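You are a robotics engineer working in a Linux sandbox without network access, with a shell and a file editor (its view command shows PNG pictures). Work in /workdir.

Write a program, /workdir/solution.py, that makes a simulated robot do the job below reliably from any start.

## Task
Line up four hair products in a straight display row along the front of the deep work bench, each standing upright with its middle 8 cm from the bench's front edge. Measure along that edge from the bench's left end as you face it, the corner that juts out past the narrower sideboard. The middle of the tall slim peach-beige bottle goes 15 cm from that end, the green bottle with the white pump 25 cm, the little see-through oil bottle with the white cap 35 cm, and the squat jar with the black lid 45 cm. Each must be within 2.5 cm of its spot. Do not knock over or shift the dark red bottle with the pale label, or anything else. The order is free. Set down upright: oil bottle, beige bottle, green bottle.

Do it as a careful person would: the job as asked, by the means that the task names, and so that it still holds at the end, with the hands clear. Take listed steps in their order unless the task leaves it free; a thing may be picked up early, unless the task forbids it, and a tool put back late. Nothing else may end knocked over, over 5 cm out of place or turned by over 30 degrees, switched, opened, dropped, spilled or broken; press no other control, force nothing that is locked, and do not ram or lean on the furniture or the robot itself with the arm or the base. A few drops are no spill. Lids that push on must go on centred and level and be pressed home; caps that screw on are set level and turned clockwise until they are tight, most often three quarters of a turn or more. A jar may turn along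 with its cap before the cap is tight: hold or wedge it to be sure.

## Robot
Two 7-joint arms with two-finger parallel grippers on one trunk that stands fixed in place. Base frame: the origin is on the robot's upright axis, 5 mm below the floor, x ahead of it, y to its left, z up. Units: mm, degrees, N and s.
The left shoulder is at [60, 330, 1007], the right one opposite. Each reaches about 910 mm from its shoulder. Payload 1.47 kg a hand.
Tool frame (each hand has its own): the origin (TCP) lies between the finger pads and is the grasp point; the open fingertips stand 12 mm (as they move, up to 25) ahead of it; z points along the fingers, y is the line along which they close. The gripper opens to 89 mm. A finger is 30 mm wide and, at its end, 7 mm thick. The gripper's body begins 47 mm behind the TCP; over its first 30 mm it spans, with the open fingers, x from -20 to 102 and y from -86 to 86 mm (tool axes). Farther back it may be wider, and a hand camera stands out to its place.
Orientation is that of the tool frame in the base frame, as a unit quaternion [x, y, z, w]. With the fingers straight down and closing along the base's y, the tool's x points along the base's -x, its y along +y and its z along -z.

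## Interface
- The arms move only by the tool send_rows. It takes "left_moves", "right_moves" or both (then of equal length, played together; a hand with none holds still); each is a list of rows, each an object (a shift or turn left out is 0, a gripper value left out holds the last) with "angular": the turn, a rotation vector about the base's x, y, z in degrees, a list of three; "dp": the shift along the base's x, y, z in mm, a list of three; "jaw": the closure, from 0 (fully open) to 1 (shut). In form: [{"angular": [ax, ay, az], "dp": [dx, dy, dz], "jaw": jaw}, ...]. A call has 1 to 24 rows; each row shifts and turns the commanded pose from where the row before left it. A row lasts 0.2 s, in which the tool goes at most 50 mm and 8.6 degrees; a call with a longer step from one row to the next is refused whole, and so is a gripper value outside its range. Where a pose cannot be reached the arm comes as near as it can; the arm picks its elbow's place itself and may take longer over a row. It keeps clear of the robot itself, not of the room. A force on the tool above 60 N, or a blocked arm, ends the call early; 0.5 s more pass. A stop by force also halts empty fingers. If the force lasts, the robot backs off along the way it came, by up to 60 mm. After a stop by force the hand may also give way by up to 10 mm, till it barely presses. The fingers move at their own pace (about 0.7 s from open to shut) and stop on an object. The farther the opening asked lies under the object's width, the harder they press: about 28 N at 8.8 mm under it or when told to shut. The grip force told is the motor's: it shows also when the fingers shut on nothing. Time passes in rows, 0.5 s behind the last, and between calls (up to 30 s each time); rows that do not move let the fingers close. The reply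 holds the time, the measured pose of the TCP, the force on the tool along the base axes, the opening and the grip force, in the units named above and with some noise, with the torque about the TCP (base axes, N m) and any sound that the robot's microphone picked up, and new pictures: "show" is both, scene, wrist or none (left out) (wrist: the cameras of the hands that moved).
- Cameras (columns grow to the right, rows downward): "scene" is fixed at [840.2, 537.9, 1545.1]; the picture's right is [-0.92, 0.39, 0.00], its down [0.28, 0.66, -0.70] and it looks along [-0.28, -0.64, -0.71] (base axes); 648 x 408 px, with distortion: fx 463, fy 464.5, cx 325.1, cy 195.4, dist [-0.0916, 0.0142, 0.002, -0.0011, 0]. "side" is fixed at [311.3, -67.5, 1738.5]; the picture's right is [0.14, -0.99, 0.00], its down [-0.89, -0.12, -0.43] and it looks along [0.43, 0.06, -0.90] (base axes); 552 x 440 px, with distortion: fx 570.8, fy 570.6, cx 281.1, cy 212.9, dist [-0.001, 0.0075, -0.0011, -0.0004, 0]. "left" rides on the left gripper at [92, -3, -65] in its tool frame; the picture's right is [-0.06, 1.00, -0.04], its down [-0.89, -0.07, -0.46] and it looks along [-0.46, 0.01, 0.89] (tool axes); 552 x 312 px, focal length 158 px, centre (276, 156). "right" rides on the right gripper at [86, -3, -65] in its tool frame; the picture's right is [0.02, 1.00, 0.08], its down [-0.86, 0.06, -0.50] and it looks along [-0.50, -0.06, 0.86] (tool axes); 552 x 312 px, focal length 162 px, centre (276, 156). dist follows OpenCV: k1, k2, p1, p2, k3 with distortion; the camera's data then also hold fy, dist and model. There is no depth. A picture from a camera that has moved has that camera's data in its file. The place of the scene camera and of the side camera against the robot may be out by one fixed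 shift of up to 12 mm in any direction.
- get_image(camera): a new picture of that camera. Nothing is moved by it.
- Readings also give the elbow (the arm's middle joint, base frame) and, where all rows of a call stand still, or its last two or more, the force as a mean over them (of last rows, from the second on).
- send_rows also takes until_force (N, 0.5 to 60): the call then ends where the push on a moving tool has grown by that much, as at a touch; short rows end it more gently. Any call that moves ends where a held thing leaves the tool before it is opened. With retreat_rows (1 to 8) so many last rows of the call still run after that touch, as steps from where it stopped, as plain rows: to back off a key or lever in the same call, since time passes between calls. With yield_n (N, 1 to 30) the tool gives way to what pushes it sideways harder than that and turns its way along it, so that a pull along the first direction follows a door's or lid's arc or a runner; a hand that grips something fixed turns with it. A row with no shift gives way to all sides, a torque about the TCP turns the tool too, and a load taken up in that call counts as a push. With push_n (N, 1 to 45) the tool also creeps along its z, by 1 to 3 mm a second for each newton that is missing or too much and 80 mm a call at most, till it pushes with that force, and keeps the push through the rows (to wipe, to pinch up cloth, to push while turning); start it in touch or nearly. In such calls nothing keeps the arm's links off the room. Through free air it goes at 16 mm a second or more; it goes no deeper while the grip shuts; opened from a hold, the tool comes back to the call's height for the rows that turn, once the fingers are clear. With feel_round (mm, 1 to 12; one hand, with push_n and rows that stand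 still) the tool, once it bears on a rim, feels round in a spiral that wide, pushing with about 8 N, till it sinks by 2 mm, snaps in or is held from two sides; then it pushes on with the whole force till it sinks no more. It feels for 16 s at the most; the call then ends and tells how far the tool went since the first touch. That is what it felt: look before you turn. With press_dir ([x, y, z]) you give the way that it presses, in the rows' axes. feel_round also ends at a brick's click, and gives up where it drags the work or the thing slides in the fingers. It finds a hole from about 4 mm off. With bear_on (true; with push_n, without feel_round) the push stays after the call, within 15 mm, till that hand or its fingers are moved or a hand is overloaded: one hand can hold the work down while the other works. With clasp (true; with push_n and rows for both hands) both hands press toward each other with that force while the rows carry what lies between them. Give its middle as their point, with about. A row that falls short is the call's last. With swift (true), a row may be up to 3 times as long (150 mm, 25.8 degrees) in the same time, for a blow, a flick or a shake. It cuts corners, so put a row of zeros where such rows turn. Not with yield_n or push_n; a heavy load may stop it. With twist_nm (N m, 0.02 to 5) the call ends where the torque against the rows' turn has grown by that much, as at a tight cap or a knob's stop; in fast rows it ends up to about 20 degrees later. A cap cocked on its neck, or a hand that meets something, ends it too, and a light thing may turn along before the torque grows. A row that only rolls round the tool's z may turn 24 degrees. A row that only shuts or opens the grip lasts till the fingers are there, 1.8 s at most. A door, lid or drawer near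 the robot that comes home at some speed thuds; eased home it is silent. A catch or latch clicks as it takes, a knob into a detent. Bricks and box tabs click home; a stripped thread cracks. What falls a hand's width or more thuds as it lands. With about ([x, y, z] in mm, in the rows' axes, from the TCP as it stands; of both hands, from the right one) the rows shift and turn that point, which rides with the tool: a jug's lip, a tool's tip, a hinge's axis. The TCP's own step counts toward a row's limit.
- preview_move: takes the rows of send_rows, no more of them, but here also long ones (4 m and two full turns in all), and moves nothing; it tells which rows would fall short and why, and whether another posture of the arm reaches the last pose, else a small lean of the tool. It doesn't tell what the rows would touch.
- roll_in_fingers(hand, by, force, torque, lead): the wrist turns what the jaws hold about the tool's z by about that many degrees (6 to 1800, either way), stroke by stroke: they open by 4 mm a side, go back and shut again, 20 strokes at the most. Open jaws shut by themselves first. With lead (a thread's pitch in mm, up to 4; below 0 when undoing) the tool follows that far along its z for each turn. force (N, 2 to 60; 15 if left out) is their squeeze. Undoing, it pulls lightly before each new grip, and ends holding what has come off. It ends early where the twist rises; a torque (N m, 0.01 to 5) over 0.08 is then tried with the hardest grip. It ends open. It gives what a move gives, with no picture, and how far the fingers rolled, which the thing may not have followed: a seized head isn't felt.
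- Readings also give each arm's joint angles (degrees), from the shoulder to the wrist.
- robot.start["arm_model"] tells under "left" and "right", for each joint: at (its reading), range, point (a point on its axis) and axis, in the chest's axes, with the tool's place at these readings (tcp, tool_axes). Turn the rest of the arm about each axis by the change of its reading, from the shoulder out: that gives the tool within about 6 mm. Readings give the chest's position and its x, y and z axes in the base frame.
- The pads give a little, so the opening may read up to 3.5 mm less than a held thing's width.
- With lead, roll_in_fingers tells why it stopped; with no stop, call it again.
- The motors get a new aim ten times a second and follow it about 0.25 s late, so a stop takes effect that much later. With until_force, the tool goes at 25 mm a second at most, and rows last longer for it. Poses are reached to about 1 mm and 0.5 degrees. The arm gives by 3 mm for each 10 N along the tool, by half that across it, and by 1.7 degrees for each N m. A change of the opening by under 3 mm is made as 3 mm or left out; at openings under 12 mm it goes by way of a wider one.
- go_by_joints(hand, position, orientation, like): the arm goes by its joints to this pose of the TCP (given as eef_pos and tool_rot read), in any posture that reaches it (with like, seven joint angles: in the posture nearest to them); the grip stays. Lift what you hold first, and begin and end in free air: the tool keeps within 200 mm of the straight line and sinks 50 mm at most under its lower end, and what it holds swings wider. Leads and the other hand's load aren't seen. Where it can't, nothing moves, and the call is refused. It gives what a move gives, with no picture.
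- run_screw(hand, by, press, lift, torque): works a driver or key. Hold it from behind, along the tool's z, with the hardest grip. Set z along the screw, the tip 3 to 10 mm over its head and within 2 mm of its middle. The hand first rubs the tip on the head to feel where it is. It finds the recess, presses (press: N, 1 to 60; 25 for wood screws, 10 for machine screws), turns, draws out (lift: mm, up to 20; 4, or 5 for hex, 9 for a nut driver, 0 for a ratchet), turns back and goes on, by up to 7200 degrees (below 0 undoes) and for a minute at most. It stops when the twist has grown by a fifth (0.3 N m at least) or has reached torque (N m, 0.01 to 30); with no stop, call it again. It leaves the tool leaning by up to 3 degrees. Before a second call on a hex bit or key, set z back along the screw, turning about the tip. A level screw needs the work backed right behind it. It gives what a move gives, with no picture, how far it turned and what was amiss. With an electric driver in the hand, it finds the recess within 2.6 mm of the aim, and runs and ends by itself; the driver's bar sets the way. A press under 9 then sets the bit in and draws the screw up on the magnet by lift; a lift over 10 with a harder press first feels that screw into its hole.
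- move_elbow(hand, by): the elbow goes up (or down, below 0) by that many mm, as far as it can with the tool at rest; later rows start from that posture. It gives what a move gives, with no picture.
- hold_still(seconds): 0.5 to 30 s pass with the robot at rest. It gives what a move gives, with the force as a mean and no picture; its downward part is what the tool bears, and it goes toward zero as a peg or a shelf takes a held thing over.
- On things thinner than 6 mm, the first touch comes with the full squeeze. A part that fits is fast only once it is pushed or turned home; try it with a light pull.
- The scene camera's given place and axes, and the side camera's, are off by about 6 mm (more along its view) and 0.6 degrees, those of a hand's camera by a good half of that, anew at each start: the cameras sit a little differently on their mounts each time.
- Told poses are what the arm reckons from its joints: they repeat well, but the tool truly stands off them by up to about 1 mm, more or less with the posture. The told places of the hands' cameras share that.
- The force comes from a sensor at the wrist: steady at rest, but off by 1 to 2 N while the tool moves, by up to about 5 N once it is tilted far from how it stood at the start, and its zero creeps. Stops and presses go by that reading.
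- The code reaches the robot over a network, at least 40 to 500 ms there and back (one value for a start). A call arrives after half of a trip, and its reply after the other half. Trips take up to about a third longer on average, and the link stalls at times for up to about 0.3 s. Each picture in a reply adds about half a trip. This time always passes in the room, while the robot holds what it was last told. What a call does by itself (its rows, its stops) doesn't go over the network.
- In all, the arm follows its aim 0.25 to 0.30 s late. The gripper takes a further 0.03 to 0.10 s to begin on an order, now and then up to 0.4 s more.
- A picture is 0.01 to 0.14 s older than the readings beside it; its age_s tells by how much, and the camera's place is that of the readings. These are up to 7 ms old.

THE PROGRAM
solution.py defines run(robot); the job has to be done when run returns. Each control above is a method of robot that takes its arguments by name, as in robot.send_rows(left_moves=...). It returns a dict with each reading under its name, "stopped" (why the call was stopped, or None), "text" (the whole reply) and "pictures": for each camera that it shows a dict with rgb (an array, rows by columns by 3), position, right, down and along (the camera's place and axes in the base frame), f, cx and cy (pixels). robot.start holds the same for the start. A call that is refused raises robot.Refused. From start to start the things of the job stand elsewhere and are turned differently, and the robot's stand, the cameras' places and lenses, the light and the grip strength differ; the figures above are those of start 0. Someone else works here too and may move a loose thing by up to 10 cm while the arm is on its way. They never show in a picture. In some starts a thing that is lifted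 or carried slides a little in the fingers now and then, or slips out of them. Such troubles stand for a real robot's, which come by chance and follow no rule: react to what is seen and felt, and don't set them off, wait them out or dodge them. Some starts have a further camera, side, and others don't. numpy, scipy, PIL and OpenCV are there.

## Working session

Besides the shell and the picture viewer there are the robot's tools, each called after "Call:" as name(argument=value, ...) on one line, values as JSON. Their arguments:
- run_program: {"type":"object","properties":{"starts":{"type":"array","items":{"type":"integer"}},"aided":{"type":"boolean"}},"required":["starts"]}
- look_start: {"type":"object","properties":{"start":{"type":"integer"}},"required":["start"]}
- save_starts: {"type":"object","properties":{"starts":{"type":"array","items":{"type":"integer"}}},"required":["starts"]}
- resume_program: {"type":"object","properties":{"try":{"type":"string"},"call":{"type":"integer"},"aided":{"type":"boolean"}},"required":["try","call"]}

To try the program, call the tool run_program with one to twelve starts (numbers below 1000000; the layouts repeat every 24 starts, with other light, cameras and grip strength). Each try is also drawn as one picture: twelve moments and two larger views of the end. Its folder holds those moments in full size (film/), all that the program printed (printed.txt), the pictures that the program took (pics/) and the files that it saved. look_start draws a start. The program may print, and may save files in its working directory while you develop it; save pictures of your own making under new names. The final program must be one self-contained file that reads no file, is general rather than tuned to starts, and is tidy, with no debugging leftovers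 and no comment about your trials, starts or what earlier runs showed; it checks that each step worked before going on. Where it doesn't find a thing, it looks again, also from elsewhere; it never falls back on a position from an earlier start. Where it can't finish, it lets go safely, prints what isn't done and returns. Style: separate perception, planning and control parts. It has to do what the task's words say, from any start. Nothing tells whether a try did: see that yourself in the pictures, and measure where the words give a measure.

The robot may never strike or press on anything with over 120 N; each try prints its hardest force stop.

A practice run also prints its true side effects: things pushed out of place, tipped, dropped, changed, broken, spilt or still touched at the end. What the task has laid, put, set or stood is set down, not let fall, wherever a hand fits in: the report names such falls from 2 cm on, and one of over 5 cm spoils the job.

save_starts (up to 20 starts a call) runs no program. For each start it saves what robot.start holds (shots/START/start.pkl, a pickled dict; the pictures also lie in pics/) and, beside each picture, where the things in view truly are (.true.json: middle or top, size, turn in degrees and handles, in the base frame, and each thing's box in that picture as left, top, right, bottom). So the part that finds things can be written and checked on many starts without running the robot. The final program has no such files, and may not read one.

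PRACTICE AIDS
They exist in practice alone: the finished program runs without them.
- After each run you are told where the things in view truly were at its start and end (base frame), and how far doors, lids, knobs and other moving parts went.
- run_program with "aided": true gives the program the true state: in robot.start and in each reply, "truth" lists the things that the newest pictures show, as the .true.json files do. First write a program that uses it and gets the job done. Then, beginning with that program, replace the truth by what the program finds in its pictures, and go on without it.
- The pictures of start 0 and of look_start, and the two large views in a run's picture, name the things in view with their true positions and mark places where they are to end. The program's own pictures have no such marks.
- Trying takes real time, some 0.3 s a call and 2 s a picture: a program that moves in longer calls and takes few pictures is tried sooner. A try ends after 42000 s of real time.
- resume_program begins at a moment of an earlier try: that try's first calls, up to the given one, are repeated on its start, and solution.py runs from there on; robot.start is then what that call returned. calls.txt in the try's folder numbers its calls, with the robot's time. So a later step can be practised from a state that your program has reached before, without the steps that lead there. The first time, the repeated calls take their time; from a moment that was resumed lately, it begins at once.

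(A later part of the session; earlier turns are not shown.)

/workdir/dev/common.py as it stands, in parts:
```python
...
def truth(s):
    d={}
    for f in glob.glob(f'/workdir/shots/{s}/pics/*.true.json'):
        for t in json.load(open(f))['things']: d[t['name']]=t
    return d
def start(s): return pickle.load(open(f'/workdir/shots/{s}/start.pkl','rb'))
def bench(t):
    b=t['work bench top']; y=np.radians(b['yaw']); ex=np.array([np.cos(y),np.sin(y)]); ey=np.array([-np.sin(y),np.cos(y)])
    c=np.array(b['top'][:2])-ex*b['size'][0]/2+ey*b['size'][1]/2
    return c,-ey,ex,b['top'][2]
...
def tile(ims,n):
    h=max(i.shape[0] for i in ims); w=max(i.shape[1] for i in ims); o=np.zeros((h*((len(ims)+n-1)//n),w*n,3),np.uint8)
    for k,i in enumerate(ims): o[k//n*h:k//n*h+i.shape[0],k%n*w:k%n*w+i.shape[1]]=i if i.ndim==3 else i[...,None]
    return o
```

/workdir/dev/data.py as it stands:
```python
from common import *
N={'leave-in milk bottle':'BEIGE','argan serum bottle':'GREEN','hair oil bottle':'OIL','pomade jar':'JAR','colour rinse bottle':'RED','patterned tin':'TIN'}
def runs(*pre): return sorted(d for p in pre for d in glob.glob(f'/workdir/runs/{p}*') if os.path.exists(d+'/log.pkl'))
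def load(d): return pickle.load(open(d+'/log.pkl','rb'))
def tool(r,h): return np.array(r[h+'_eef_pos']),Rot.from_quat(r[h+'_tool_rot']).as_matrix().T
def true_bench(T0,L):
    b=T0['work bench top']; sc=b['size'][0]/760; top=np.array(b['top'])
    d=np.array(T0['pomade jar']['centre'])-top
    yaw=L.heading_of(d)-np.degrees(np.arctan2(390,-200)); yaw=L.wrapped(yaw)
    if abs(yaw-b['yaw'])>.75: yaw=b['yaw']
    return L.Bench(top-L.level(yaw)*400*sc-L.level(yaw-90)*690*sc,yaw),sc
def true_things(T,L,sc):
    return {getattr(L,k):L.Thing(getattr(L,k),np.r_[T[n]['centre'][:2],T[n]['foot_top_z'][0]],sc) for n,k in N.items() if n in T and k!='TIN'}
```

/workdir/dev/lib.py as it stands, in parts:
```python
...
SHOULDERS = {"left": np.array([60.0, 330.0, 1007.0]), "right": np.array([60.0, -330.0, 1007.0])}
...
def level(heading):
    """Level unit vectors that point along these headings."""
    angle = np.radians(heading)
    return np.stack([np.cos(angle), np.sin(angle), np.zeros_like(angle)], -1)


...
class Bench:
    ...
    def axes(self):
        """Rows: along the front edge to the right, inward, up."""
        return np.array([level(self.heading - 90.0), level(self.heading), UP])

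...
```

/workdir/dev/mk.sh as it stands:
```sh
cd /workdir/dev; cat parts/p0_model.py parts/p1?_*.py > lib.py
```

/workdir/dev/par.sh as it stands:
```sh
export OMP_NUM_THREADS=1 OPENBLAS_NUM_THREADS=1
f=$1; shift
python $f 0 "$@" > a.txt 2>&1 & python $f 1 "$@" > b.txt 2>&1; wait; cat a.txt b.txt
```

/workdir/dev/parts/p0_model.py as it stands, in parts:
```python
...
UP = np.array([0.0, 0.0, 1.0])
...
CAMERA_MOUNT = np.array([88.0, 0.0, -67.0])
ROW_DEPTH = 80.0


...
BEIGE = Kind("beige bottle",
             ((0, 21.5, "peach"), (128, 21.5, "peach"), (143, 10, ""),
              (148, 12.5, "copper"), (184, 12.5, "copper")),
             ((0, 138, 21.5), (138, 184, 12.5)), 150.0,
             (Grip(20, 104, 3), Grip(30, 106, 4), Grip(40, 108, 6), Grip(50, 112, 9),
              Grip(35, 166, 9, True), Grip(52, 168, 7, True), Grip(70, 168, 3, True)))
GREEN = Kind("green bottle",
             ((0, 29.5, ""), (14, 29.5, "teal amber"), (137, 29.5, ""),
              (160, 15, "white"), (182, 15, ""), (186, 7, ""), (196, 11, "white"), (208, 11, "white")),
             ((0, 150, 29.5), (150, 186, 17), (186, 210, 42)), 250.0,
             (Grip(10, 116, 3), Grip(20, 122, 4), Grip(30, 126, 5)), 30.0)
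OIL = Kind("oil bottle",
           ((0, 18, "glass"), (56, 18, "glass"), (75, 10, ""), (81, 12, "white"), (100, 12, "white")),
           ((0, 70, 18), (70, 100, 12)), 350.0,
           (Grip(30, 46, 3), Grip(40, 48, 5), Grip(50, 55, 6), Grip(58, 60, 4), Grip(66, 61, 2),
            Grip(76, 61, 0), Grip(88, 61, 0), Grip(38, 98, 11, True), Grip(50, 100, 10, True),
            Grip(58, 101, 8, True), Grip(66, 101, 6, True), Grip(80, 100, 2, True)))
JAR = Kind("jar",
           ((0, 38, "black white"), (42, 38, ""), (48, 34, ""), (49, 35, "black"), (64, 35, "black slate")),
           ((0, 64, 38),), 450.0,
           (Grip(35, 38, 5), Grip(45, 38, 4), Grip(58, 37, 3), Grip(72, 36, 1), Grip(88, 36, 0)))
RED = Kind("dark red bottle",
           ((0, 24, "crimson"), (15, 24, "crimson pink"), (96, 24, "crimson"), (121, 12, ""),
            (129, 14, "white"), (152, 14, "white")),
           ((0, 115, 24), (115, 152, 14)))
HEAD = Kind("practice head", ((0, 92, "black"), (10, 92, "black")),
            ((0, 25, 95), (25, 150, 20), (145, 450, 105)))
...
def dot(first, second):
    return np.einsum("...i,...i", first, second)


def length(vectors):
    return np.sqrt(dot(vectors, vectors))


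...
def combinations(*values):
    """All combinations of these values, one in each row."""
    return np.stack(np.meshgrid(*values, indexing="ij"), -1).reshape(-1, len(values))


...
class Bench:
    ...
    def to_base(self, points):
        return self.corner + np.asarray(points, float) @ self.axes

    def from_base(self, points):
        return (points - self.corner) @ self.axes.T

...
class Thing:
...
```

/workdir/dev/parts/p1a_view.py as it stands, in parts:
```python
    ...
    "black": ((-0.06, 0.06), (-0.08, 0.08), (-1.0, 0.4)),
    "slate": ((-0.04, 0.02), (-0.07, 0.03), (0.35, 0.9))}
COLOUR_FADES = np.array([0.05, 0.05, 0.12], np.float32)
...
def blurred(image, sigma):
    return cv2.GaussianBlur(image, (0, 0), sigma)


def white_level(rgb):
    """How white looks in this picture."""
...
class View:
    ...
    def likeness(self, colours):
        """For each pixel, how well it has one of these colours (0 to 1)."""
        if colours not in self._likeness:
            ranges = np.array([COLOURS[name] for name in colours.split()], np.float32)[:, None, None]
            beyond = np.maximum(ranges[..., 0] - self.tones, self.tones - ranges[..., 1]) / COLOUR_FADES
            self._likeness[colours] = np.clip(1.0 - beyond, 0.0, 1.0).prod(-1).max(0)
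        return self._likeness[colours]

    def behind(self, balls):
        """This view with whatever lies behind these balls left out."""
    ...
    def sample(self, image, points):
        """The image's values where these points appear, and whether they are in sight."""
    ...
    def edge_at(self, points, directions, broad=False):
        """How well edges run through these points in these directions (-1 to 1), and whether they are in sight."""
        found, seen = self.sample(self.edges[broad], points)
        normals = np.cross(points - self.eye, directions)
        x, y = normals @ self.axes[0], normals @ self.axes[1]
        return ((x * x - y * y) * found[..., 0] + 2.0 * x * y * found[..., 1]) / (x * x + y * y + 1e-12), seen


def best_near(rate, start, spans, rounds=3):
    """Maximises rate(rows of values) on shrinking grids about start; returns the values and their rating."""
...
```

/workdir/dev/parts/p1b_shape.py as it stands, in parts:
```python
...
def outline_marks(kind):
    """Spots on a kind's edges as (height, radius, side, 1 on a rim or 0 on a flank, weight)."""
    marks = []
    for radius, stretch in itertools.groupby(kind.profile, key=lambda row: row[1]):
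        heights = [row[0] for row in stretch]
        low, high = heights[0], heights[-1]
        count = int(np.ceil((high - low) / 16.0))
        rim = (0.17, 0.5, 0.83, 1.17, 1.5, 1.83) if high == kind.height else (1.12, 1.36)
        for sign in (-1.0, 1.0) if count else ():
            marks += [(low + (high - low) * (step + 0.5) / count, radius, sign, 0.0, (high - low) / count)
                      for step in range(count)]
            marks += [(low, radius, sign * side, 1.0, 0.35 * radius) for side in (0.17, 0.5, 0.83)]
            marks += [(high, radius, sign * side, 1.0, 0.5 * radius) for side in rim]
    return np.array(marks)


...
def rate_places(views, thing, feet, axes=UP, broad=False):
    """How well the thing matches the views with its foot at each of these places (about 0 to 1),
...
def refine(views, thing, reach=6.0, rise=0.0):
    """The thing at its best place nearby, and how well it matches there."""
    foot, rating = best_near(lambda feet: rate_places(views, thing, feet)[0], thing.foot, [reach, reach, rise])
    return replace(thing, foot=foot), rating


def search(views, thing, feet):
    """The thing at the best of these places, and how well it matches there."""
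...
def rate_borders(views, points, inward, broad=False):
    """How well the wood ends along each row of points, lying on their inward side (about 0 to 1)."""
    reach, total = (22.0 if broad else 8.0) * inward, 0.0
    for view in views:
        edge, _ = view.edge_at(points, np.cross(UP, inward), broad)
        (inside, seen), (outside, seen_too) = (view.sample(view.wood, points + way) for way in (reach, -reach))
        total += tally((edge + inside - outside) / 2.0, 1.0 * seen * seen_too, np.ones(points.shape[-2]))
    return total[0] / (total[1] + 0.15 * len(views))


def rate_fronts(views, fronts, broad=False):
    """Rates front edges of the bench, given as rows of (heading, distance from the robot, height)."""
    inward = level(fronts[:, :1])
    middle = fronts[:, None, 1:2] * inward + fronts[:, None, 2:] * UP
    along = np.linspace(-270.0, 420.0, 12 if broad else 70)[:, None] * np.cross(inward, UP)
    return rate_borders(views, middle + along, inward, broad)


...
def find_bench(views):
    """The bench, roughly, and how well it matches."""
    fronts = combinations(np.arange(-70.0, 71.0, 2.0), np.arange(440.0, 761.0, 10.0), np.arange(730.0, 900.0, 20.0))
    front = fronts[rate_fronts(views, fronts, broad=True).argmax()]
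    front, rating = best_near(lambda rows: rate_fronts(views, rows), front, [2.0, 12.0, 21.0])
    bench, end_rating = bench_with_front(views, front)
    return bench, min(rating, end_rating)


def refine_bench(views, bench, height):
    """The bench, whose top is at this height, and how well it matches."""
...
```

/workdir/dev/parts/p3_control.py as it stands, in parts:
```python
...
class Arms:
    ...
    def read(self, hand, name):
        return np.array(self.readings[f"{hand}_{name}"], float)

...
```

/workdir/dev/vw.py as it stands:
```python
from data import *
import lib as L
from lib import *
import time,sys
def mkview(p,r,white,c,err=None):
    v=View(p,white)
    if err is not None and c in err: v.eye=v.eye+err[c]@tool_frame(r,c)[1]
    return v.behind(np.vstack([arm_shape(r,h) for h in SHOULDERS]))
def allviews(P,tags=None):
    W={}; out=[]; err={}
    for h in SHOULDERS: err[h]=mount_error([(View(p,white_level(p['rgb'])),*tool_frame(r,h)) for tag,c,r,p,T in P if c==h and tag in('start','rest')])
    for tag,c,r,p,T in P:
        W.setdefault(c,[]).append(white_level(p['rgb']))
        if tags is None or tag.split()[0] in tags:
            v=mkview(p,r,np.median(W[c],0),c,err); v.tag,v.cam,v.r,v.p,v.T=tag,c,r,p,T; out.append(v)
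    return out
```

View /workdir/dev/g.png

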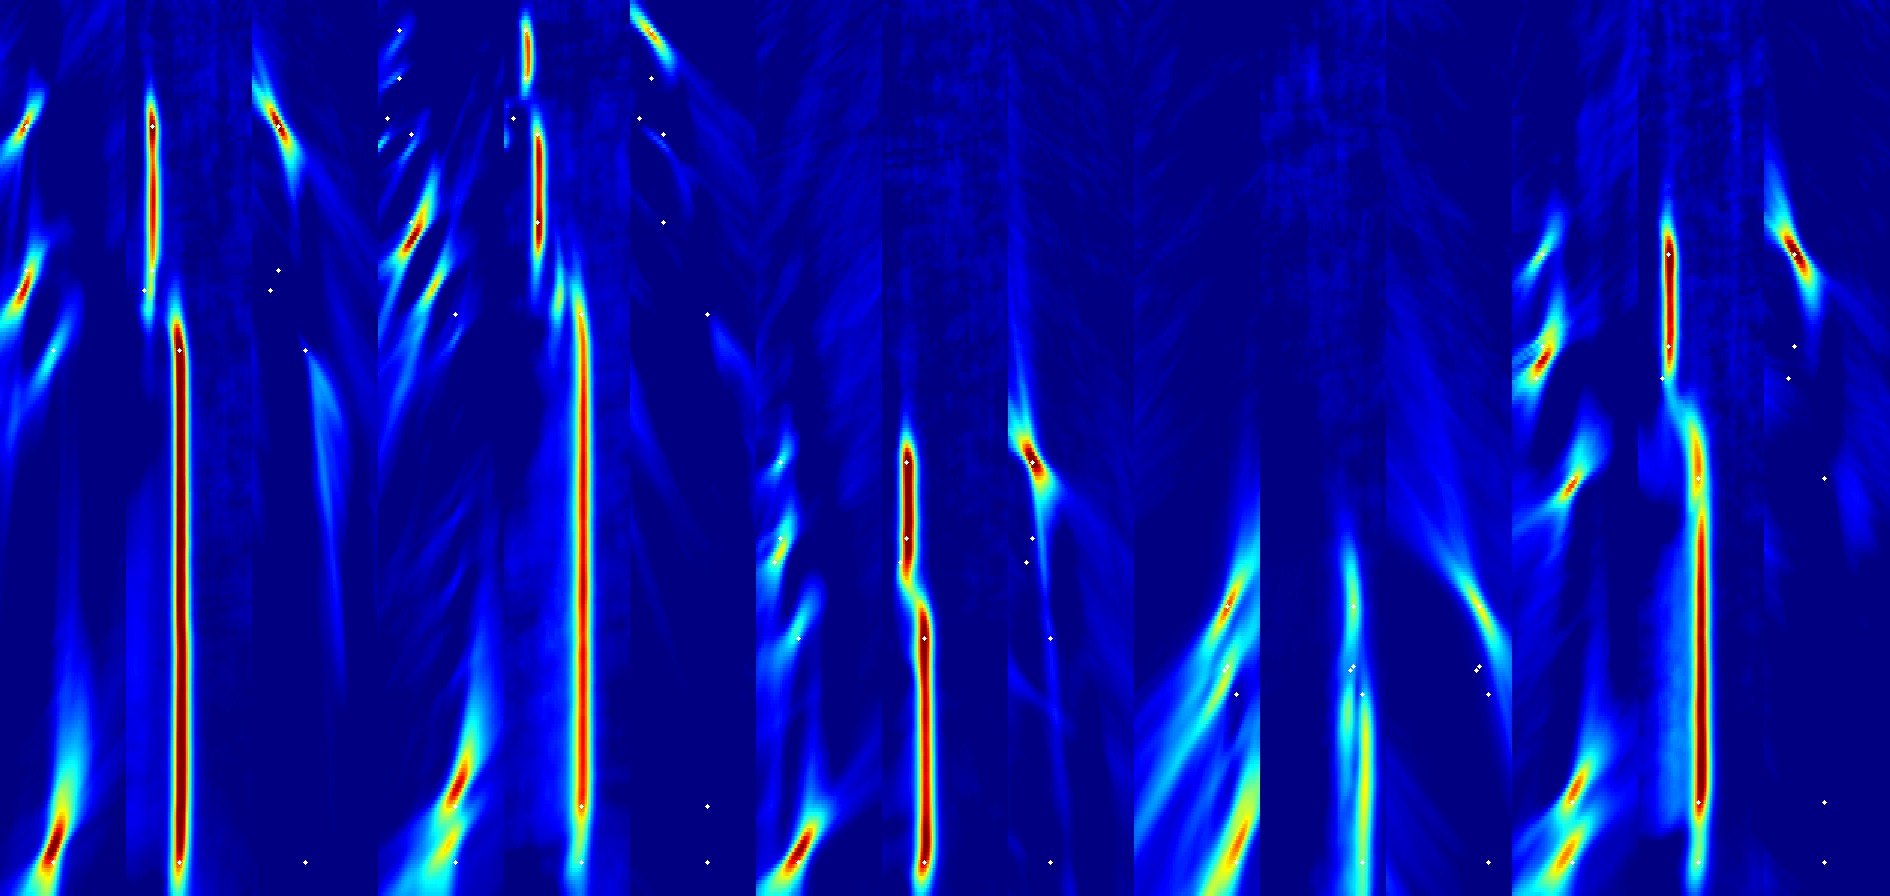

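```bash
cd /workdir/dev; python - <<'E'
s=open('parts/p0_model.py').read()
s=s.replace('((0, 21.5, "peach"), (128, 21.5, "peach"), (143, 10, "")','((0, 22, "peach"), (127, 22, "peach"), (142, 10, "")').replace('(148, 12.5, "copper")','(145, 12.5, "copper")').replace('((0, 138, 21.5)','((0, 138, 22)')
s=s.replace('((0, 29.5, ""), (14, 29.5, "teal amber"), (137, 29.5, "")','((0, 29, ""), (16, 30, "teal amber"), (135, 30, "")').replace('(160, 15, "white")','(156, 15, "white")').replace('(196, 11, "white"), (208, 11, "white")','(198, 11.5, "white"), (207, 11.5, "white")')
s=s.replace('(81, 12, "white")','(79, 12, "white")')
s=s.replace('((0, 24, "crimson"), (15, 24, "crimson pink"), (96, 24, "crimson")','((0, 24, "crimson"), (17, 24.5, "crimson pink"), (95, 24.5, "crimson")').replace('(129, 14, "white")','(126, 14, "white")').replace('((0, 115, 24)','((0, 115, 24.5)')
s=s.replace('ROW_DEPTH = 80.0','ROW_DEPTH = 80.0\nTOP_THICKNESS = 32.0')
open('parts/p0_model.py','w').write(s)
s=open('parts/p1b_shape.py').read()
s=s.replace('low, high = heights[0], heights[-1]','low, high = max(heights[0], 2.0), heights[-1]')
s=s.replace('''        edge, _ = view.edge_at(points, np.cross(UP, inward), broad)
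        (inside, seen), (outside, seen_too) = (view.sample(view.wood, points + way) for way in (reach, -reach))''','''        outline = points - TOP_THICKNESS * UP * (dot(view.eye - points, inward) < 0.0)[..., None]
        edge, _ = view.edge_at(outline, np.cross(UP, inward), broad)
        (inside, seen), (outside, seen_too) = (view.sample(view.wood, outline + way) for way in (reach, -reach))''')
s+='''class Clutter:
    """Everything else on the bench: the space above it through which no view shows bare wood."""
    CELL, FIRST, COUNTS = 8.0, np.array([-100.0, -100.0, 4.0]), (150, 90, 45)

    def __init__(self, bench, views, things):
        self.bench = bench
        cells = self.FIRST + self.CELL * np.moveaxis(np.indices(self.COUNTS), 0, -1)
        points, bare, covered = bench.to_base(cells), 0, 0
        for view in views:
            wood, seen = view.sample(blurred(view.wood, 1.0), points)
            bare, covered = bare + seen * (wood > 0.6), covered + seen * (wood < 0.3)
        solid = (bare == 0) & (covered >= 2) & (cells[..., :2].min(-1) > 12.0)
        solid = ndimage.binary_opening(np.logical_and.accumulate(solid, 2), np.ones((3, 3, 2)))
        for thing in things:
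            solid[length(points[:, :, 0] - thing.foot) < thing.kind.radius + 22.0] = False
        self.solid = solid
        self.room = (ndimage.distance_transform_edt(~solid, self.CELL) - self.CELL / 2.0).astype(np.float32)

    def distance(self, points):
        cells = np.moveaxis((self.bench.from_base(points) - self.FIRST) / self.CELL, -1, 0)
        return ndimage.map_coordinates(self.room, cells, order=1, mode="nearest")


def hidden_by(things, views):
    balls = np.vstack([np.empty((0, 4))] + [thing.balls for thing in things])
    return [view.behind(balls) for view in views]


def find_things(views, bench, scale):
    """The things of the known kinds that stand on the bench."""
    feet, things = bench.to_base(combinations(np.arange(10, 1000, 8), np.arange(10, 520, 8), [0])), {}
    for kind in (BEIGE, RED, GREEN, HEAD, OIL, JAR):
        room = np.min([np.full(len(feet), np.inf)] + [thing.distance(feet) for thing in things.values()], 0)
        thing, rating = search(views, Thing(kind, None, scale), feet[room > kind.radius - 10.0])
        DEBUG.append((kind.name[:3],round(rating,2),*(lambda t,r:(round(r,2),bench.from_base(t.foot)[:2].round()))(*search(views, Thing(kind, None, scale), feet[(room > kind.radius - 10.0)&(length(feet-thing.foot)>35)]))))
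        if rating > FOUND:
            things[kind], views = thing, hidden_by([thing], views)
    return things


def height_and_scale(views, things):
    """The height at which these things stand, and their size against the model."""
    fits = []
    for scale in np.arange(0.91, 1.095, 0.015):
        found = [refine(views, replace(thing, foot=thing.foot - 90.0 * (scale - thing.scale) * UP, scale=scale), 4.0, 9.0)
                 for thing in things]
        fits.append((sum(rating for _, rating in found), np.median([thing.foot[2] for thing, _ in found]), scale))
    return max(fits)[1:]

DEBUG=[]; FOUND=0.4
'''
open('parts/p1b_shape.py','w').write(s)
E
sh mk.sh; cat > t6.py <<'E'
from vw import *
ims=[]
for d in runs('009','010')[int(sys.argv[1])::2]:
    P,C=load(d); tb,sc=true_bench(P[0][4],L); t0=time.time(); V=allviews(P,('start','rest','survey')); t1=time.time()
    b,r=find_bench([v for v in V if v.tag!='survey']); t2=time.time()
    S=[v for v in V if v.tag in('survey',)]
    th=find_things(S,b,1.0); n0=len(th); z,s=height_and_scale(S,[t for k,t in th.items() if k not in(HEAD,JAR)])
    DEBUG.clear(); th=find_things(S,replace(b,corner=np.r_[b.corner[:2],z]),s)
    b2,r2=refine_bench(hidden_by(th.values(),S),b,z)
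    o=f'{d[-3:]} {tb.from_base(b.corner).round()} {r:.2f} n{n0} s{s-sc:.2f} {tb.from_base(b2.corner)} {b2.heading-tb.heading:.1f} {r2:.2f} |'
    TT=true_things(S[-1].T,L,sc); t3=time.time()
    cl=Clutter(b2,hidden_by(th.values(),[v for v in V if v.tag!='start']),th.values())
    print(o,np.array([length((th[k].foot-TT[k].foot)[:2]) for k in TT]),*DEBUG[-1],f'{t3-t2:.0f} {(time.time()-t3):.0f}s',flush=True)
    im=cv2.applyColorMap(np.uint8(np.clip(cl.solid.sum(2)*8*1.2,0,255)).T[::-1],cv2.COLORMAP_JET); im=cv2.resize(im,None,fx=3,fy=3,interpolation=0)
    for t in th.values(): u=(b2.from_base(t.foot)+104)*3/8; cv2.circle(im,(int(u[0]),int(270-u[1])),int(t.kind.radius*3/8),(255,255,255))
    ims.append(im)
cv2.imwrite(f'g_{sys.argv[1]}.png',tile(ims,4))
E
bash par.sh t6.py; python -c "
import cv2,numpy as np
cv2.imwrite('g.png',np.vstack([cv2.imread(f'g_{i}.png') for i in(0,1)]))"
```

```text
107 [4. 2. 4.] 0.56 n6 s0.02 [ 2.2 -0.4 -0.1] 0.0 0.52 | [1.1 1.3 1.3 1.7 1.2] jar 0.57 0.33 [861. 340.] 8 0s
t97 [1. 2. 2.] 0.57 n6 s0.00 [-0.1 -0.6  0.8] 0.2 0.53 | [2.  2.8 1.9 2.7 1.8] jar 0.63 0.4 [825. 131.] 9 0s
101 [ 8.  5. -2.] 0.30 n6 s0.00 [5.2 2.9 1.6] 0.0 0.53 | [2.6 2.  3.  2.8 2.2] jar 0.61 0.4 [834. 138.] 9 0s
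103 [1. 6. 1.] 0.50 n6 s0.00 [-1.6  0.4  2.5] 0.0 0.45 | [1.8 1.4 2.7 1.7 2.8] jar 0.59 0.39 [801.  89.] 9 0s
105 [ -8.  16. -29.] 0.28 n5 s0.03 [ -0.4  -0.5 -16.4] -0.0 0.42 | [0.8 2.3 1.3 6.5 2.8] jar 0.43 0.34 [775.  80.] 9 0s
108 [4. 5. 5.] 0.53 n6 s-0.01 [2.4 2.6 3.1] -0.1 0.41 | [1.3 0.6 0.9 1.  1.1] jar 0.6 0.45 [937. 331.] 9 0s
t98 [ 0.  9. -5.] 0.49 n6 s0.00 [ 0.4 -0.   0.1] 0.1 0.57 | [0.2 0.9 1.4 0.1 0.5] jar 0.59 0.38 [907. 322.] 9 0s
t96 [-5. -0.  8.] 0.29 n6 s0.00 [1.7 0.1 0.3] 0.0 0.55 | [0.8 0.3 1.4 0.7 0.9] jar 0.63 0.36 [768. 138.] 8 0s
100 [2. 7. 0.] 0.61 n6 s0.00 [-0.2  1.2  2.2] -0.1 0.59 | [1.6 1.9 1.8 0.6 1.8] jar 0.58 0.37 [953. 340.] 9 0s
102 [-7.  8. -4.] 0.56 n6 s0.00 [-0.3  2.9  0.1] -0.1 0.54 | [1.1 1.4 2.  1.7 1.3] jar 0.59 0.36 [901. 235.] 9 0s
104 [12. -3.  9.] 0.36 n6 s0.02 [-1.2 -0.7 -5.4] 0.1 0.48 | [1.3 0.9 2.  1.6 1.1] jar 0.57 0.41 [823.  82.] 9 0s
106 [14. -1. 12.] 0.55 n6 s0.00 [ 6.7 -2.9  0.3] 0.3 0.49 | [3.5 4.4 2.4 3.5 1.9] jar 0.54 0.41 [892. 226.] 9 0s
109 [3. 0. 7.] 0.47 n6 s0.02 [-2.8 -0.7 -2.9] 0.1 0.41 | [1.7 2.3 2.1 3.5 1.9] jar 0.62 0.41 [755. 147.] 9 0s
t99 [13. -2. 10.] 0.59 n6 s0.00 [ 0.5 -2.  -0.9] 0.3 0.62 | [0.2 0.9 1.3 0.2 0.9] jar 0.64 0.34 [929. 404.] 9 0s
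```

View /workdir/dev/g.png

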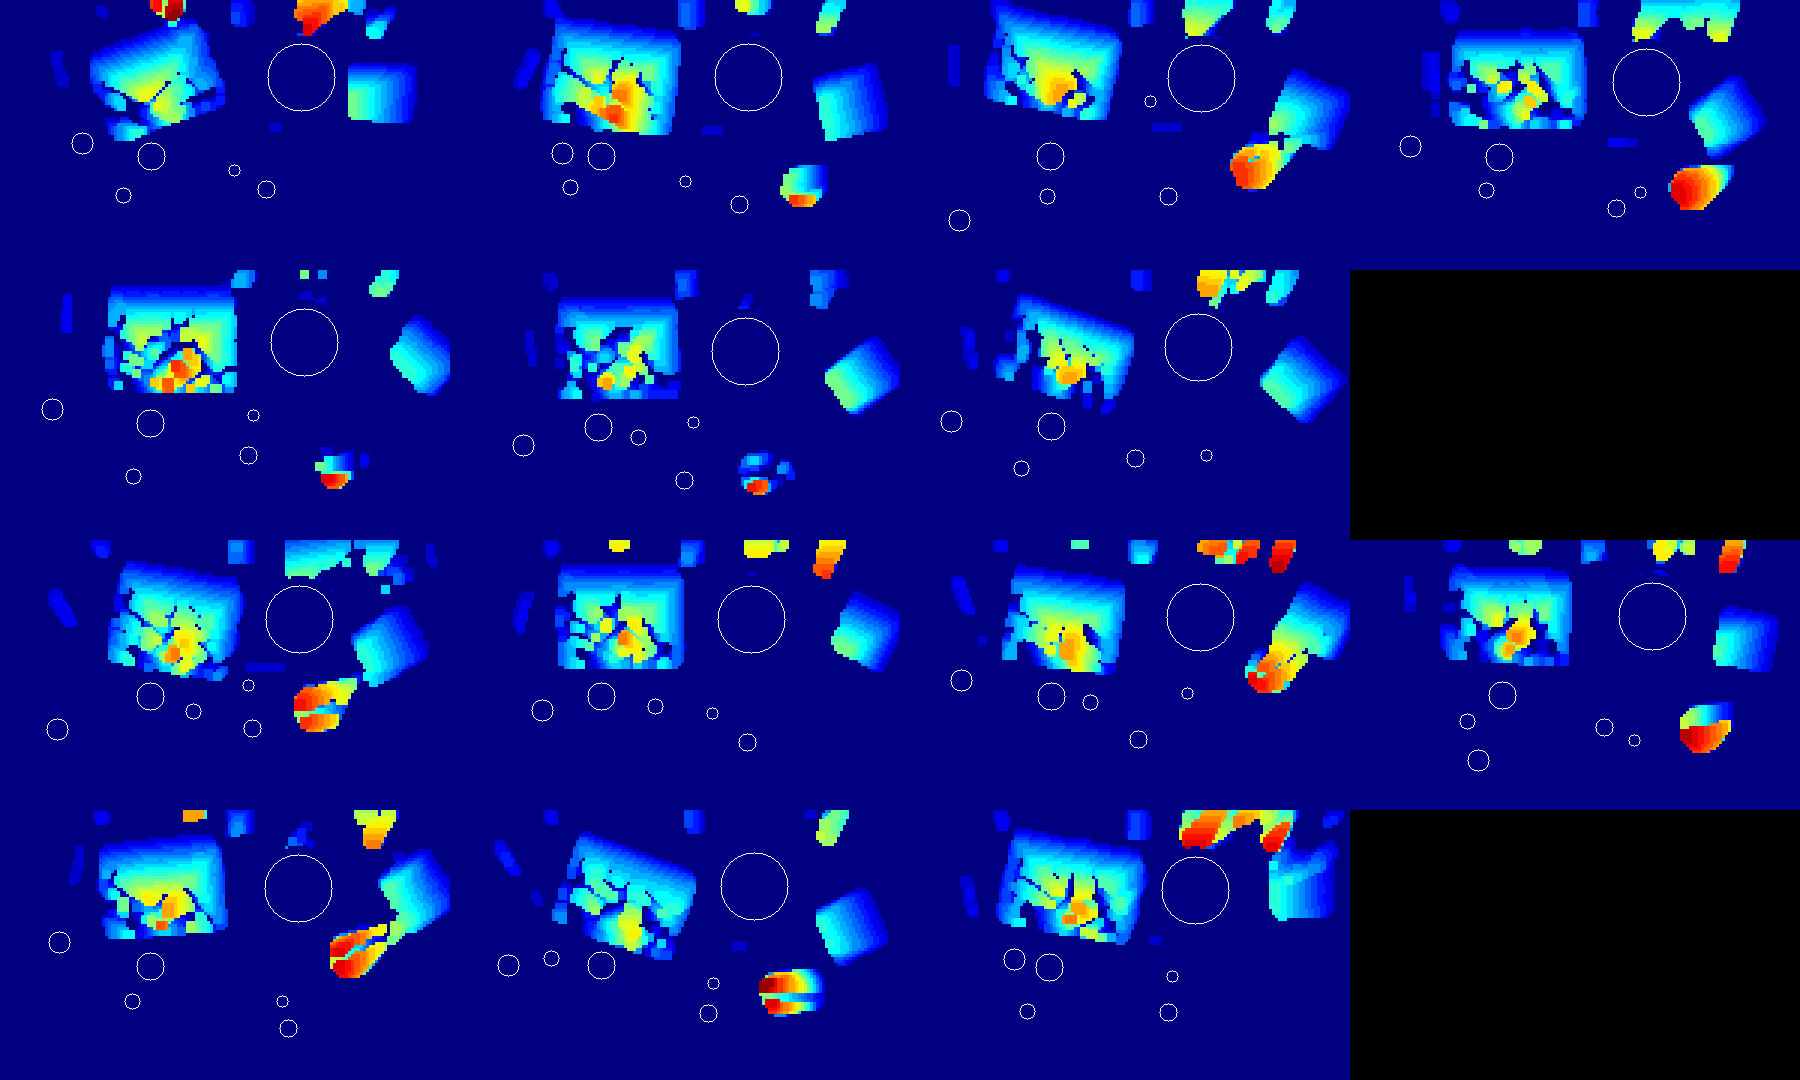

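```bash
cd /workdir/dev; cat > t9.py <<'E'
from vw import *
A=0
for d in runs('009','010'):
    P,C=load(d); tb,sc=true_bench(P[0][4],L); V=[v for v in allviews(P,('start','rest')) if v.cam in SHOULDERS]
    g=combinations(np.arange(6,-46,-2.),np.arange(-8,9,2.))
    pts=tb.to_base(np.stack(np.broadcast_arrays(np.linspace(50,800,60),g[:,1:2],g[:,:1]),-1))
    e=[v.edge_at(pts,tb.axes[0]) for v in V]; A=A+sum((a*s).sum(1) for a,s in e)/sum(s.sum(1) for a,s in e)
print(np.c_[np.arange(6,-46,-2),(A.reshape(-1,9)/14*100)].astype(int))
E
python t9.py
```

```text
[[  6  72  78  68  51  34  21  13   8   5]
 [  4  64  77  75  60  42  26  16   9   5]
 [  2  54  71  78  69  51  33  20  11   6]
 [  0  47  63  74  74  61  42  26  15   8]
 [ -2  43  56  68  73  67  51  34  20  11]
 [ -4  42  51  61  68  68  59  43  27  15]
 [ -6  45  50  57  63  65  61  51  35  21]
 [ -8  50  52  56  59  60  59  54  43  29]
 [-10  56  57  58  59  57  55  53  47  36]
 [-12  61  63  63  61  57  52  49  47  40]
 [-14  63  69  70  67  60  52  46  43  41]
 [-16  59  71  76  74  66  54  45  40  38]
 [-18  51  68  80  82  74  60  48  39  34]
 [-20  41  60  78  87  83  69  53  40  32]
 [-22  33  50  71  88  91  80  62  45  33]
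 [-24  27  39  60  82  95  90  73  53  36]
 [-26  25  32  49  72  92  96  84  63  43]
 [-28  25  28  40  60  83  97  93  75  53]
 [-30  27  27  34  50  72  91  97  85  64]
 [-32  30  29  31  42  61  82  94  91  75]
 [-34  34  31  31  38  52  71  87  92  83]
 [-36  38  35  33  37  46  62  79  88  86]
 [-38  40  39  36  37  44  55  70  82  85]
 [-40  40  42  40  40  43  51  63  75  80]
 [-42  36  42  43  43  45  50  59  69  75]
 [-44  31  39  44  46  48  50  56  64  70]]
```

```bash
cd /workdir/dev; python - <<'E'
s=open('parts/p0_model.py').read()
s=s.replace('TOP_THICKNESS = 32.0','TOP_THICKNESS = 26.0')
open('parts/p0_model.py','w').write(s)
s=open('parts/p1a_view.py').read()
s=s.replace('''(0.35, 0.9))}''','''(0.35, 0.9)),
    "brown": ((0.13, 0.32), (0.01, 0.30), (0.12, 0.48)),
    "lilac": ((0.08, 0.90), (-1.00, -0.16), (0.45, 2.0))}''')
open('parts/p1a_view.py','w').write(s)
s=open('parts/p1b_shape.py').read()
s=s.replace('''        edge, _ = view.edge_at(outline, np.cross(UP, inward), broad)
''','''        edge = view.edge_at(np.array([points, outline]), np.cross(UP, inward), broad)[0].mean(0)
''')
s=s.replace('''    front = fronts[rate_fronts(views, fronts, broad=True).argmax()]
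    front, rating = best_near(lambda rows: rate_fronts(views, rows), front, [2.0, 12.0, 21.0])
''','''    fronts = (fronts[rate_fronts(views, fronts, broad=True).argmax()]
              + combinations(np.arange(-3.0, 3.1, 0.5), np.arange(-39.0, 40.0, 3.0), np.arange(-48.0, 49.0, 6.0)))
    front, rating = best_near(lambda rows: rate_fronts(views, rows), fronts[rate_fronts(views, fronts).argmax()],
                              [0.5, 3.0, 6.0], 2)
''')
i=s.index('        points, bare, covered = bench'); j=s.index('        for thing in things:\n            solid')
s=s[:i]+'''        points, free, covered = bench.to_base(cells), cells[..., :2].min(-1) < 12.0, 0
        for view in views:
            bare = ndimage.binary_opening(blurred(view.likeness("brown"), 1.0) > 0.6, np.ones((5, 5)))
            rollers = blurred(view.likeness("lilac"), 6.0) > 0.12
            ceiling, seen = view.sample(np.select([rollers, bare], [ROLLER_TRAY_HEIGHT, 0.0], 999.0), points)
            free |= seen & (cells[..., 2] > ceiling)
            covered += seen & (view.sample(view.wood, points)[0] < 0.5)
        heights = np.logical_and.accumulate(~free & (covered >= 2), 2).sum(2)
        heights = ndimage.grey_closing(ndimage.median_filter(heights, 3), 5)
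        solid = np.arange(self.COUNTS[2]) < heights[..., None]
'''+s[j:]
i=s.index('def height_and_scale')
s=s[:i]+'''def height_and_scale(views, things):
    """The height at which these things stand, and their size against the model."""
    def rate(scale):
        return sum(rate_places(views, *(lambda each: (each, each.foot + np.arange(-4.0, 5.0)[:, None] * UP))(
            resized(thing, scale)))[0].max() for thing in things) - 20.0 * (scale - 1.0) ** 2

    def resized(thing, scale):
        return replace(thing, foot=thing.foot - 0.7 * thing.kind.height * (scale - thing.scale) * UP, scale=scale)

    for _ in range(3):
        scale = max(np.arange(0.9, 1.105, 0.01), key=rate)
        things = [refine(views, resized(thing, scale), 5.0, 12.0)[0] for thing in things]
    return np.median([thing.foot[2] for thing in things]), scale

DEBUG=[]; FOUND=0.4; ROLLER_TRAY_HEIGHT=56.0
'''
open('parts/p1b_shape.py','w').write(s)
E
sh mk.sh; sed -i 's/z,s=height_and_scale(S,/z,s=height_and_scale([v for v in V if v.tag!="start"],/' t6.py
bash par.sh t6.py; python -c "
import cv2,numpy as np
cv2.imwrite('g.png',np.vstack([cv2.imread(f'g_{i}.png') for i in(0,1)]))"
```

```text
107 [ 2.  1. -2.] 0.52 n6 s0.02 [ 1.3 -0.5 -0.6] 0.0 0.52 | [1.  1.6 1.4 1.1 1.4] jar 0.57 0.32 [865. 341.] 7 1s
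t97 [ -1.   8. -14.] 0.36 n6 s0.00 [-0.8 -0.2  0.9] 0.2 0.53 | [1.6 2.6 1.6 2.7 1.9] jar 0.63 0.4 [826. 125.] 8 1s
101 [ 5.  2. -7.] 0.29 n6 s0.00 [5.4 3.  1.5] 0.0 0.54 | [2.7 1.6 3.1 2.8 2.3] jar 0.61 0.4 [837. 138.] 8 1s
103 [ -6.   8. -11.] 0.58 n6 s0.01 [-1.1  0.8  2.2] -0.0 0.45 | [1.7 1.8 3.  1.7 3. ] jar 0.59 0.39 [808.  86.] 8 1s
105 [ 5. -2. -1.] 0.53 n6 s0.00 [ 5.1  2.5 -0.2] -0.0 0.52 | [1.5 1.3 1.7 3.2 1.7] jar 0.55 0.39 [755.  64.] 8 1s
108 [2. 3. 1.] 0.47 n6 s-0.00 [2.1 2.8 1.9] -0.1 0.44 | [1.5 0.7 1.2 1.7 1.3] jar 0.61 0.44 [941. 334.] 8 1s
t98 [-1.  6. -9.] 0.43 n6 s-0.01 [2.  0.1 1.7] 0.1 0.55 | [0.1 0.4 0.9 0.9 0.4] jar 0.57 0.38 [906. 324.] 8 1s
t96 [ 4. -0.  3.] 0.33 n6 s-0.01 [ 1.9 -0.5  1.3] 0.1 0.52 | [1.1 0.3 0.8 0.7 0.8] jar 0.62 0.37 [722. 193.] 7 1s
100 [ 6. -6.  4.] 0.57 n6 s-0.01 [1.5 0.1 3.7] 0.1 0.59 | [1.6 2.2 2.4 1.1 1.9] jar 0.59 0.37 [953. 342.] 8 1s
102 [-16.   6.  -9.] 0.47 n6 s0.00 [-1.1  3.6  1.6] -0.1 0.58 | [0.9 1.3 1.1 0.8 1.2] jar 0.6 0.35 [910. 236.] 8 1s
104 [ 2. -3.  4.] 0.37 n6 s0.01 [-1.1 -0.4 -5.2] 0.1 0.47 | [1.9 0.9 2.1 1.4 1.4] jar 0.57 0.42 [832.  83.] 8 1s
106 [13. -6.  8.] 0.56 n6 s0.00 [ 5.8 -2.4 -0.5] 0.1 0.49 | [3.8 4.2 2.  3.3 1.8] jar 0.55 0.41 [896. 227.] 8 1s
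109 [ 1. -2.  2.] 0.42 n6 s0.00 [-2.7  0.7 -0.1] -0.0 0.46 | [1.9 2.5 2.8 3.7 2.2] jar 0.64 0.41 [756. 147.] 8 1s
t99 [ 14. -11.  14.] 0.50 n6 s0.01 [ 0.4 -2.2 -1.3] 0.3 0.62 | [0.2 1.  1.4 0.5 1.2] jar 0.64 0.34 [927. 415.] 8 1s
```

View /workdir/dev/g.png

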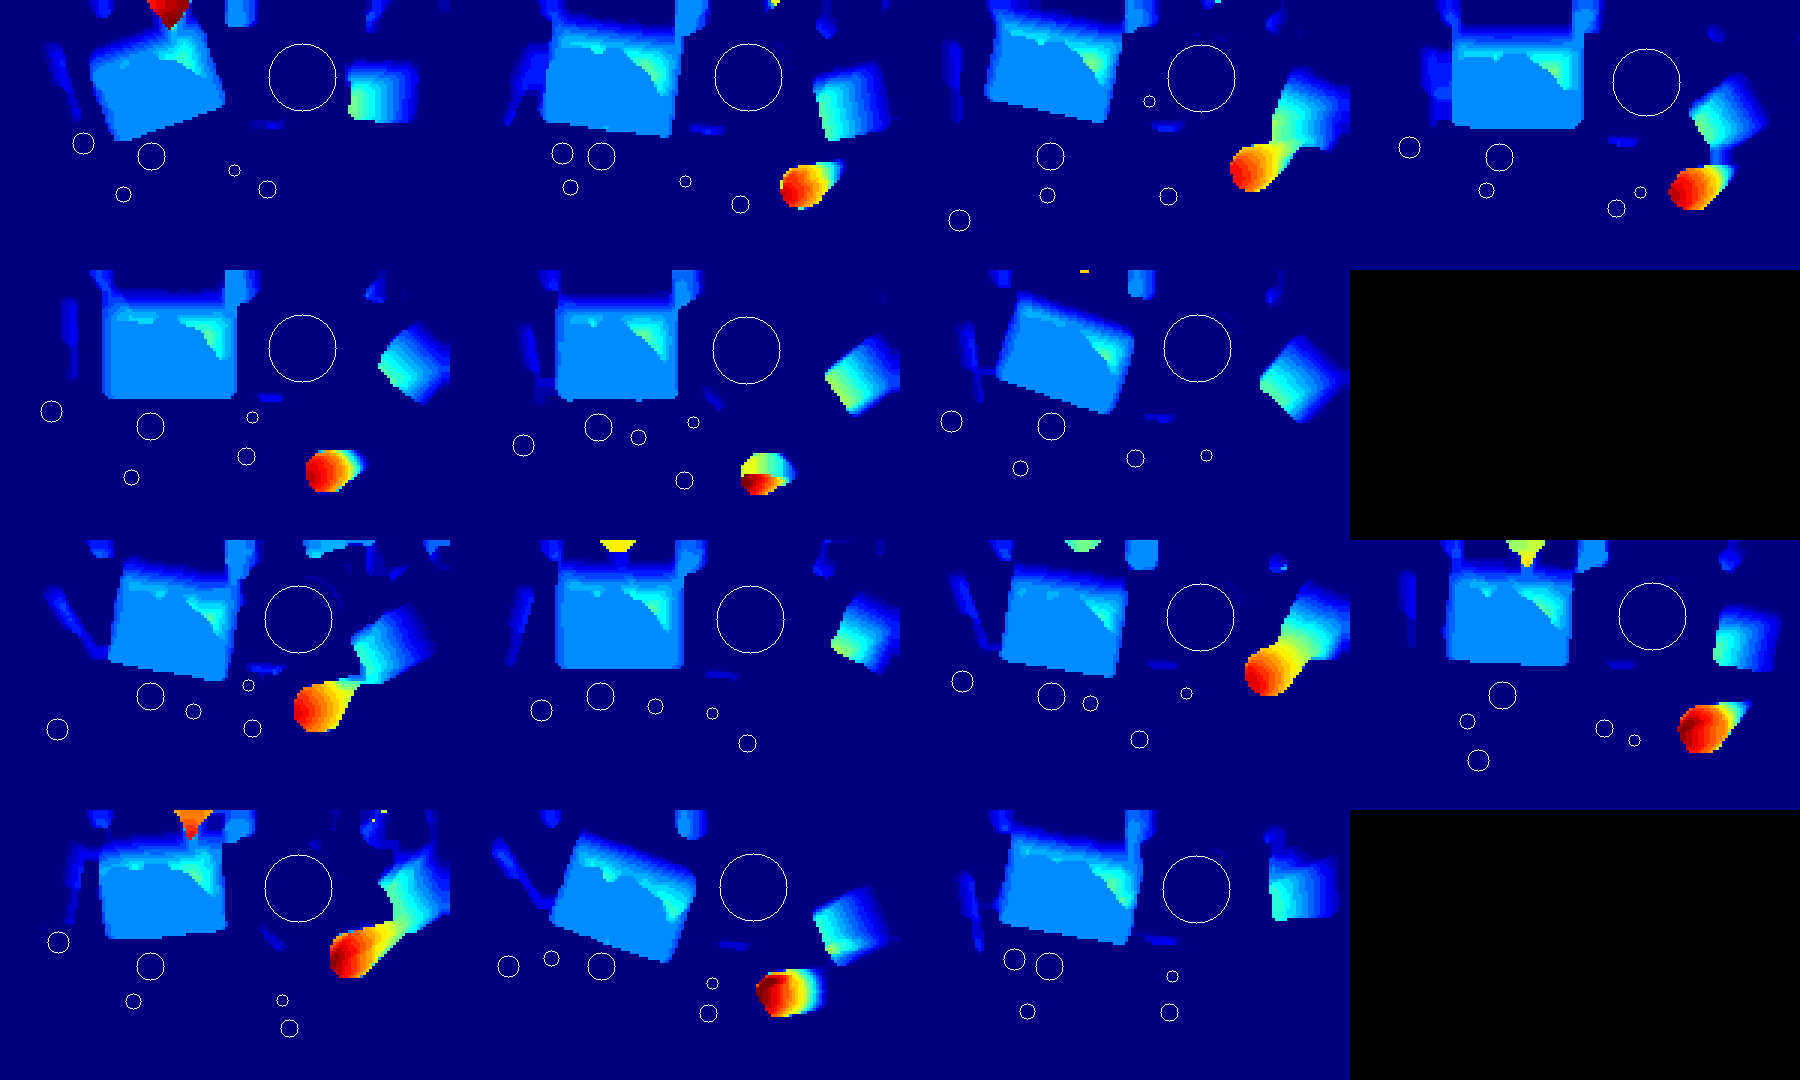

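```bash
cd /workdir/dev; cat > t10.py <<'E'
from vw import *
R=[]; rng=np.random.default_rng(0)
for d in runs(*sys.argv[2:])[int(sys.argv[1])::2]:
    P,C=load(d); tb,sc=true_bench(P[0][4],L); V=allviews(P,('over','near','at','left','end'))
    for v in V:
        TT={k:t for k,t in true_things(v.T,L,sc).items() if abs(t.foot[2]-tb.corner[2])<2}
        for k,t in TT.items():
            w=hidden_by([o for o in TT.values() if o is not t],[v])
            t0=replace(t,foot=t.foot+rng.normal(0,2,3))
            vis=rate_places(w,t0,t0.foot[None])[1][0]
            if vis>.2:
                f,r=refine(w,t0); R.append((d[-3:],v.tag,k.name,k.name in v.tag,0,vis,r,length((f.foot-t.foot)[:2])))
            for _ in range(3):
                dd=rng.uniform(22,100); t1=replace(t,foot=t.foot+dd*level(rng.uniform(0,360)))
                if tb.from_base(t1.foot)[:2].min()<25 or min(o.distance(t1.foot+UP*10) for o in TT.values() if o is not t)<k.radius: continue
                vis=rate_places(w,t1,t1.foot[None])[1][0]
                if vis>.2: f,r=refine(w,t1); R.append((d[-3:],v.tag,k.name,k.name in v.tag,dd,vis,r,length(f.foot-t1.foot)))
pickle.dump(R,open(f'chk{sys.argv[1]}.pkl','wb'))
E
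bash par.sh t10.py 009 010; cat > t11.py <<'E'
from common import *
R=pickle.load(open('chk0.pkl','rb'))+pickle.load(open('chk1.pkl','rb'))
np.set_printoptions(precision=2)
for k in sorted({r[2] for r in R}):
    for nm,f in (('other .3-.6',lambda r:not r[3] and .3<r[5]<.6),('other>.6',lambda r:not r[3] and r[5]>.6),('over',lambda r:r[3] and r[1][:2]=='ov' and r[5]>.6),('near',lambda r:r[3] and r[1][:2] in('ne','le')),('at',lambda r:r[3] and r[1][:2]=='at')):
        a=np.array([r[5:] for r in R if r[2]==k and f(r) and r[4]==0]); b=np.array([r[6] for r in R if r[2]==k and f(r) and r[4]>0])
        if len(a): print(k[:5],nm,len(a),'vis',a[:,0].min().round(2),'true',np.percentile(a[:,1],[0,2,10,50]),'moved',np.percentile(b,[50,90,98,100]),'err',np.percentile(a[:,2],[50,95,100]))
E
python t11.py
```

```text
beige other .3-.6 39 vis 0.3 true [0.39 0.41 0.66 0.81] moved [0.16 0.43 0.69 0.7 ] err [2.15 7.31 8.28]
beige other>.6 66 vis 0.63 true [0.55 0.65 0.73 0.85] moved [0.13 0.41 0.57 0.71] err [ 2.5   9.52 12.55]
beige over 14 vis 1.0 true [0.77 0.79 0.86 0.93] moved [0.03 0.13 0.26 0.35] err [1.18 2.71 2.87]
beige near 28 vis 1.0 true [0.66 0.72 0.82 0.9 ] moved [0.09 0.21 0.32 0.43] err [0.85 2.27 2.49]
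beige at 14 vis 0.93 true [0.39 0.42 0.5  0.64] moved [0.11 0.17 0.26 0.32] err [1.23 1.88 2.6 ]
dark  other .3-.6 35 vis 0.31 true [0.58 0.62 0.69 0.77] moved [0.19 0.49 0.59 0.7 ] err [3.52 8.18 9.78]
dark  other>.6 86 vis 0.6 true [0.6  0.65 0.7  0.83] moved [0.12 0.32 0.55 0.64] err [ 2.61  8.92 14.09]
green other .3-.6 40 vis 0.3 true [0.62 0.64 0.67 0.74] moved [0.22 0.48 0.64 0.69] err [ 2.53  9.49 10.61]
green other>.6 74 vis 0.61 true [0.59 0.6  0.66 0.76] moved [0.16 0.39 0.52 0.65] err [ 2.32  9.26 13.58]
green over 14 vis 1.0 true [0.49 0.5  0.55 0.74] moved [0.13 0.32 0.37 0.38] err [1.34 2.83 3.31]
green near 26 vis 1.0 true [0.56 0.56 0.59 0.71] moved [0.15 0.26 0.42 0.45] err [1.39 3.11 3.56]
green at 14 vis 1.0 true [0.26 0.29 0.39 0.56] moved [0.14 0.24 0.29 0.29] err [1.21 4.4  6.91]
jar other .3-.6 17 vis 0.31 true [0.44 0.45 0.48 0.59] moved [0.2  0.38 0.45 0.49] err [ 2.17  9.43 10.71]
jar other>.6 129 vis 0.61 true [0.43 0.46 0.55 0.64] moved [0.15 0.3  0.41 0.61] err [2.55 6.32 7.87]
jar over 14 vis 1.0 true [0.53 0.54 0.56 0.68] moved [0.09 0.28 0.47 0.47] err [2.   4.81 6.65]
jar near 28 vis 1.0 true [0.54 0.54 0.57 0.69] moved [0.13 0.3  0.35 0.43] err [1.1  2.9  4.38]
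jar at 14 vis 1.0 true [0.45 0.46 0.52 0.63] moved [0.26 0.39 0.46 0.47] err [1.78 4.99 5.63]
oil b other .3-.6 13 vis 0.35 true [0.54 0.57 0.66 0.77] moved [0.14 0.39 0.54 0.6 ] err [1.76 5.92 7.23]
oil b other>.6 106 vis 0.6 true [0.55 0.56 0.74 0.86] moved [0.1  0.36 0.55 0.74] err [ 3.12  7.26 10.32]
oil b over 12 vis 1.0 true [0.63 0.64 0.67 0.84] moved [0.05 0.16 0.22 0.25] err [1.61 2.54 2.65]
oil b near 24 vis 1.0 true [0.68 0.68 0.71 0.92] moved [0.06 0.24 0.29 0.32] err [1.56 2.29 5.48]
oil b at 12 vis 0.91 true [0.52 0.53 0.56 0.7 ] moved [0.14 0.3  0.52 0.58] err [1.65 3.54 4.04]
```

```bash
cd /workdir/dev; cat > t12.py <<'E'
from vw import *
bad=0
for s in sorted(map(int,os.listdir('../shots')))[int(sys.argv[1])::2]:
    st=start(s); tb,sc=true_bench(truth(s),L)
    V=[mkview(p,st,white_level(p['rgb']),c) for c,p in st['pictures'].items() if c!='side']
    b,r=find_bench(V); e=tb.from_base(b.corner)
    if length(e)>30 or abs(b.heading-tb.heading)>2: print(s,e,round(b.heading-tb.heading,1),round(r,2))
E
bash par.sh t12.py
```

```text
2 [-18.3  34.5 -47.1] -0.0 0.4
34 [-17.8  22.3 -27.9] -0.2 0.63
204 [12.8 -9.6 27.9] -0.6 0.5
50230 [-28.9  16.5 -11. ] -0.0 0.34
3 [-22.9  50.4 -59.9] 0.3 0.36
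29 [ 87.  -11.9  18.9] -0.2 0.38
50225 [36.6 -5.2 11.9] 0.1 0.61
50233 [38.7 -5.2 17.9] -0.1 0.35
```

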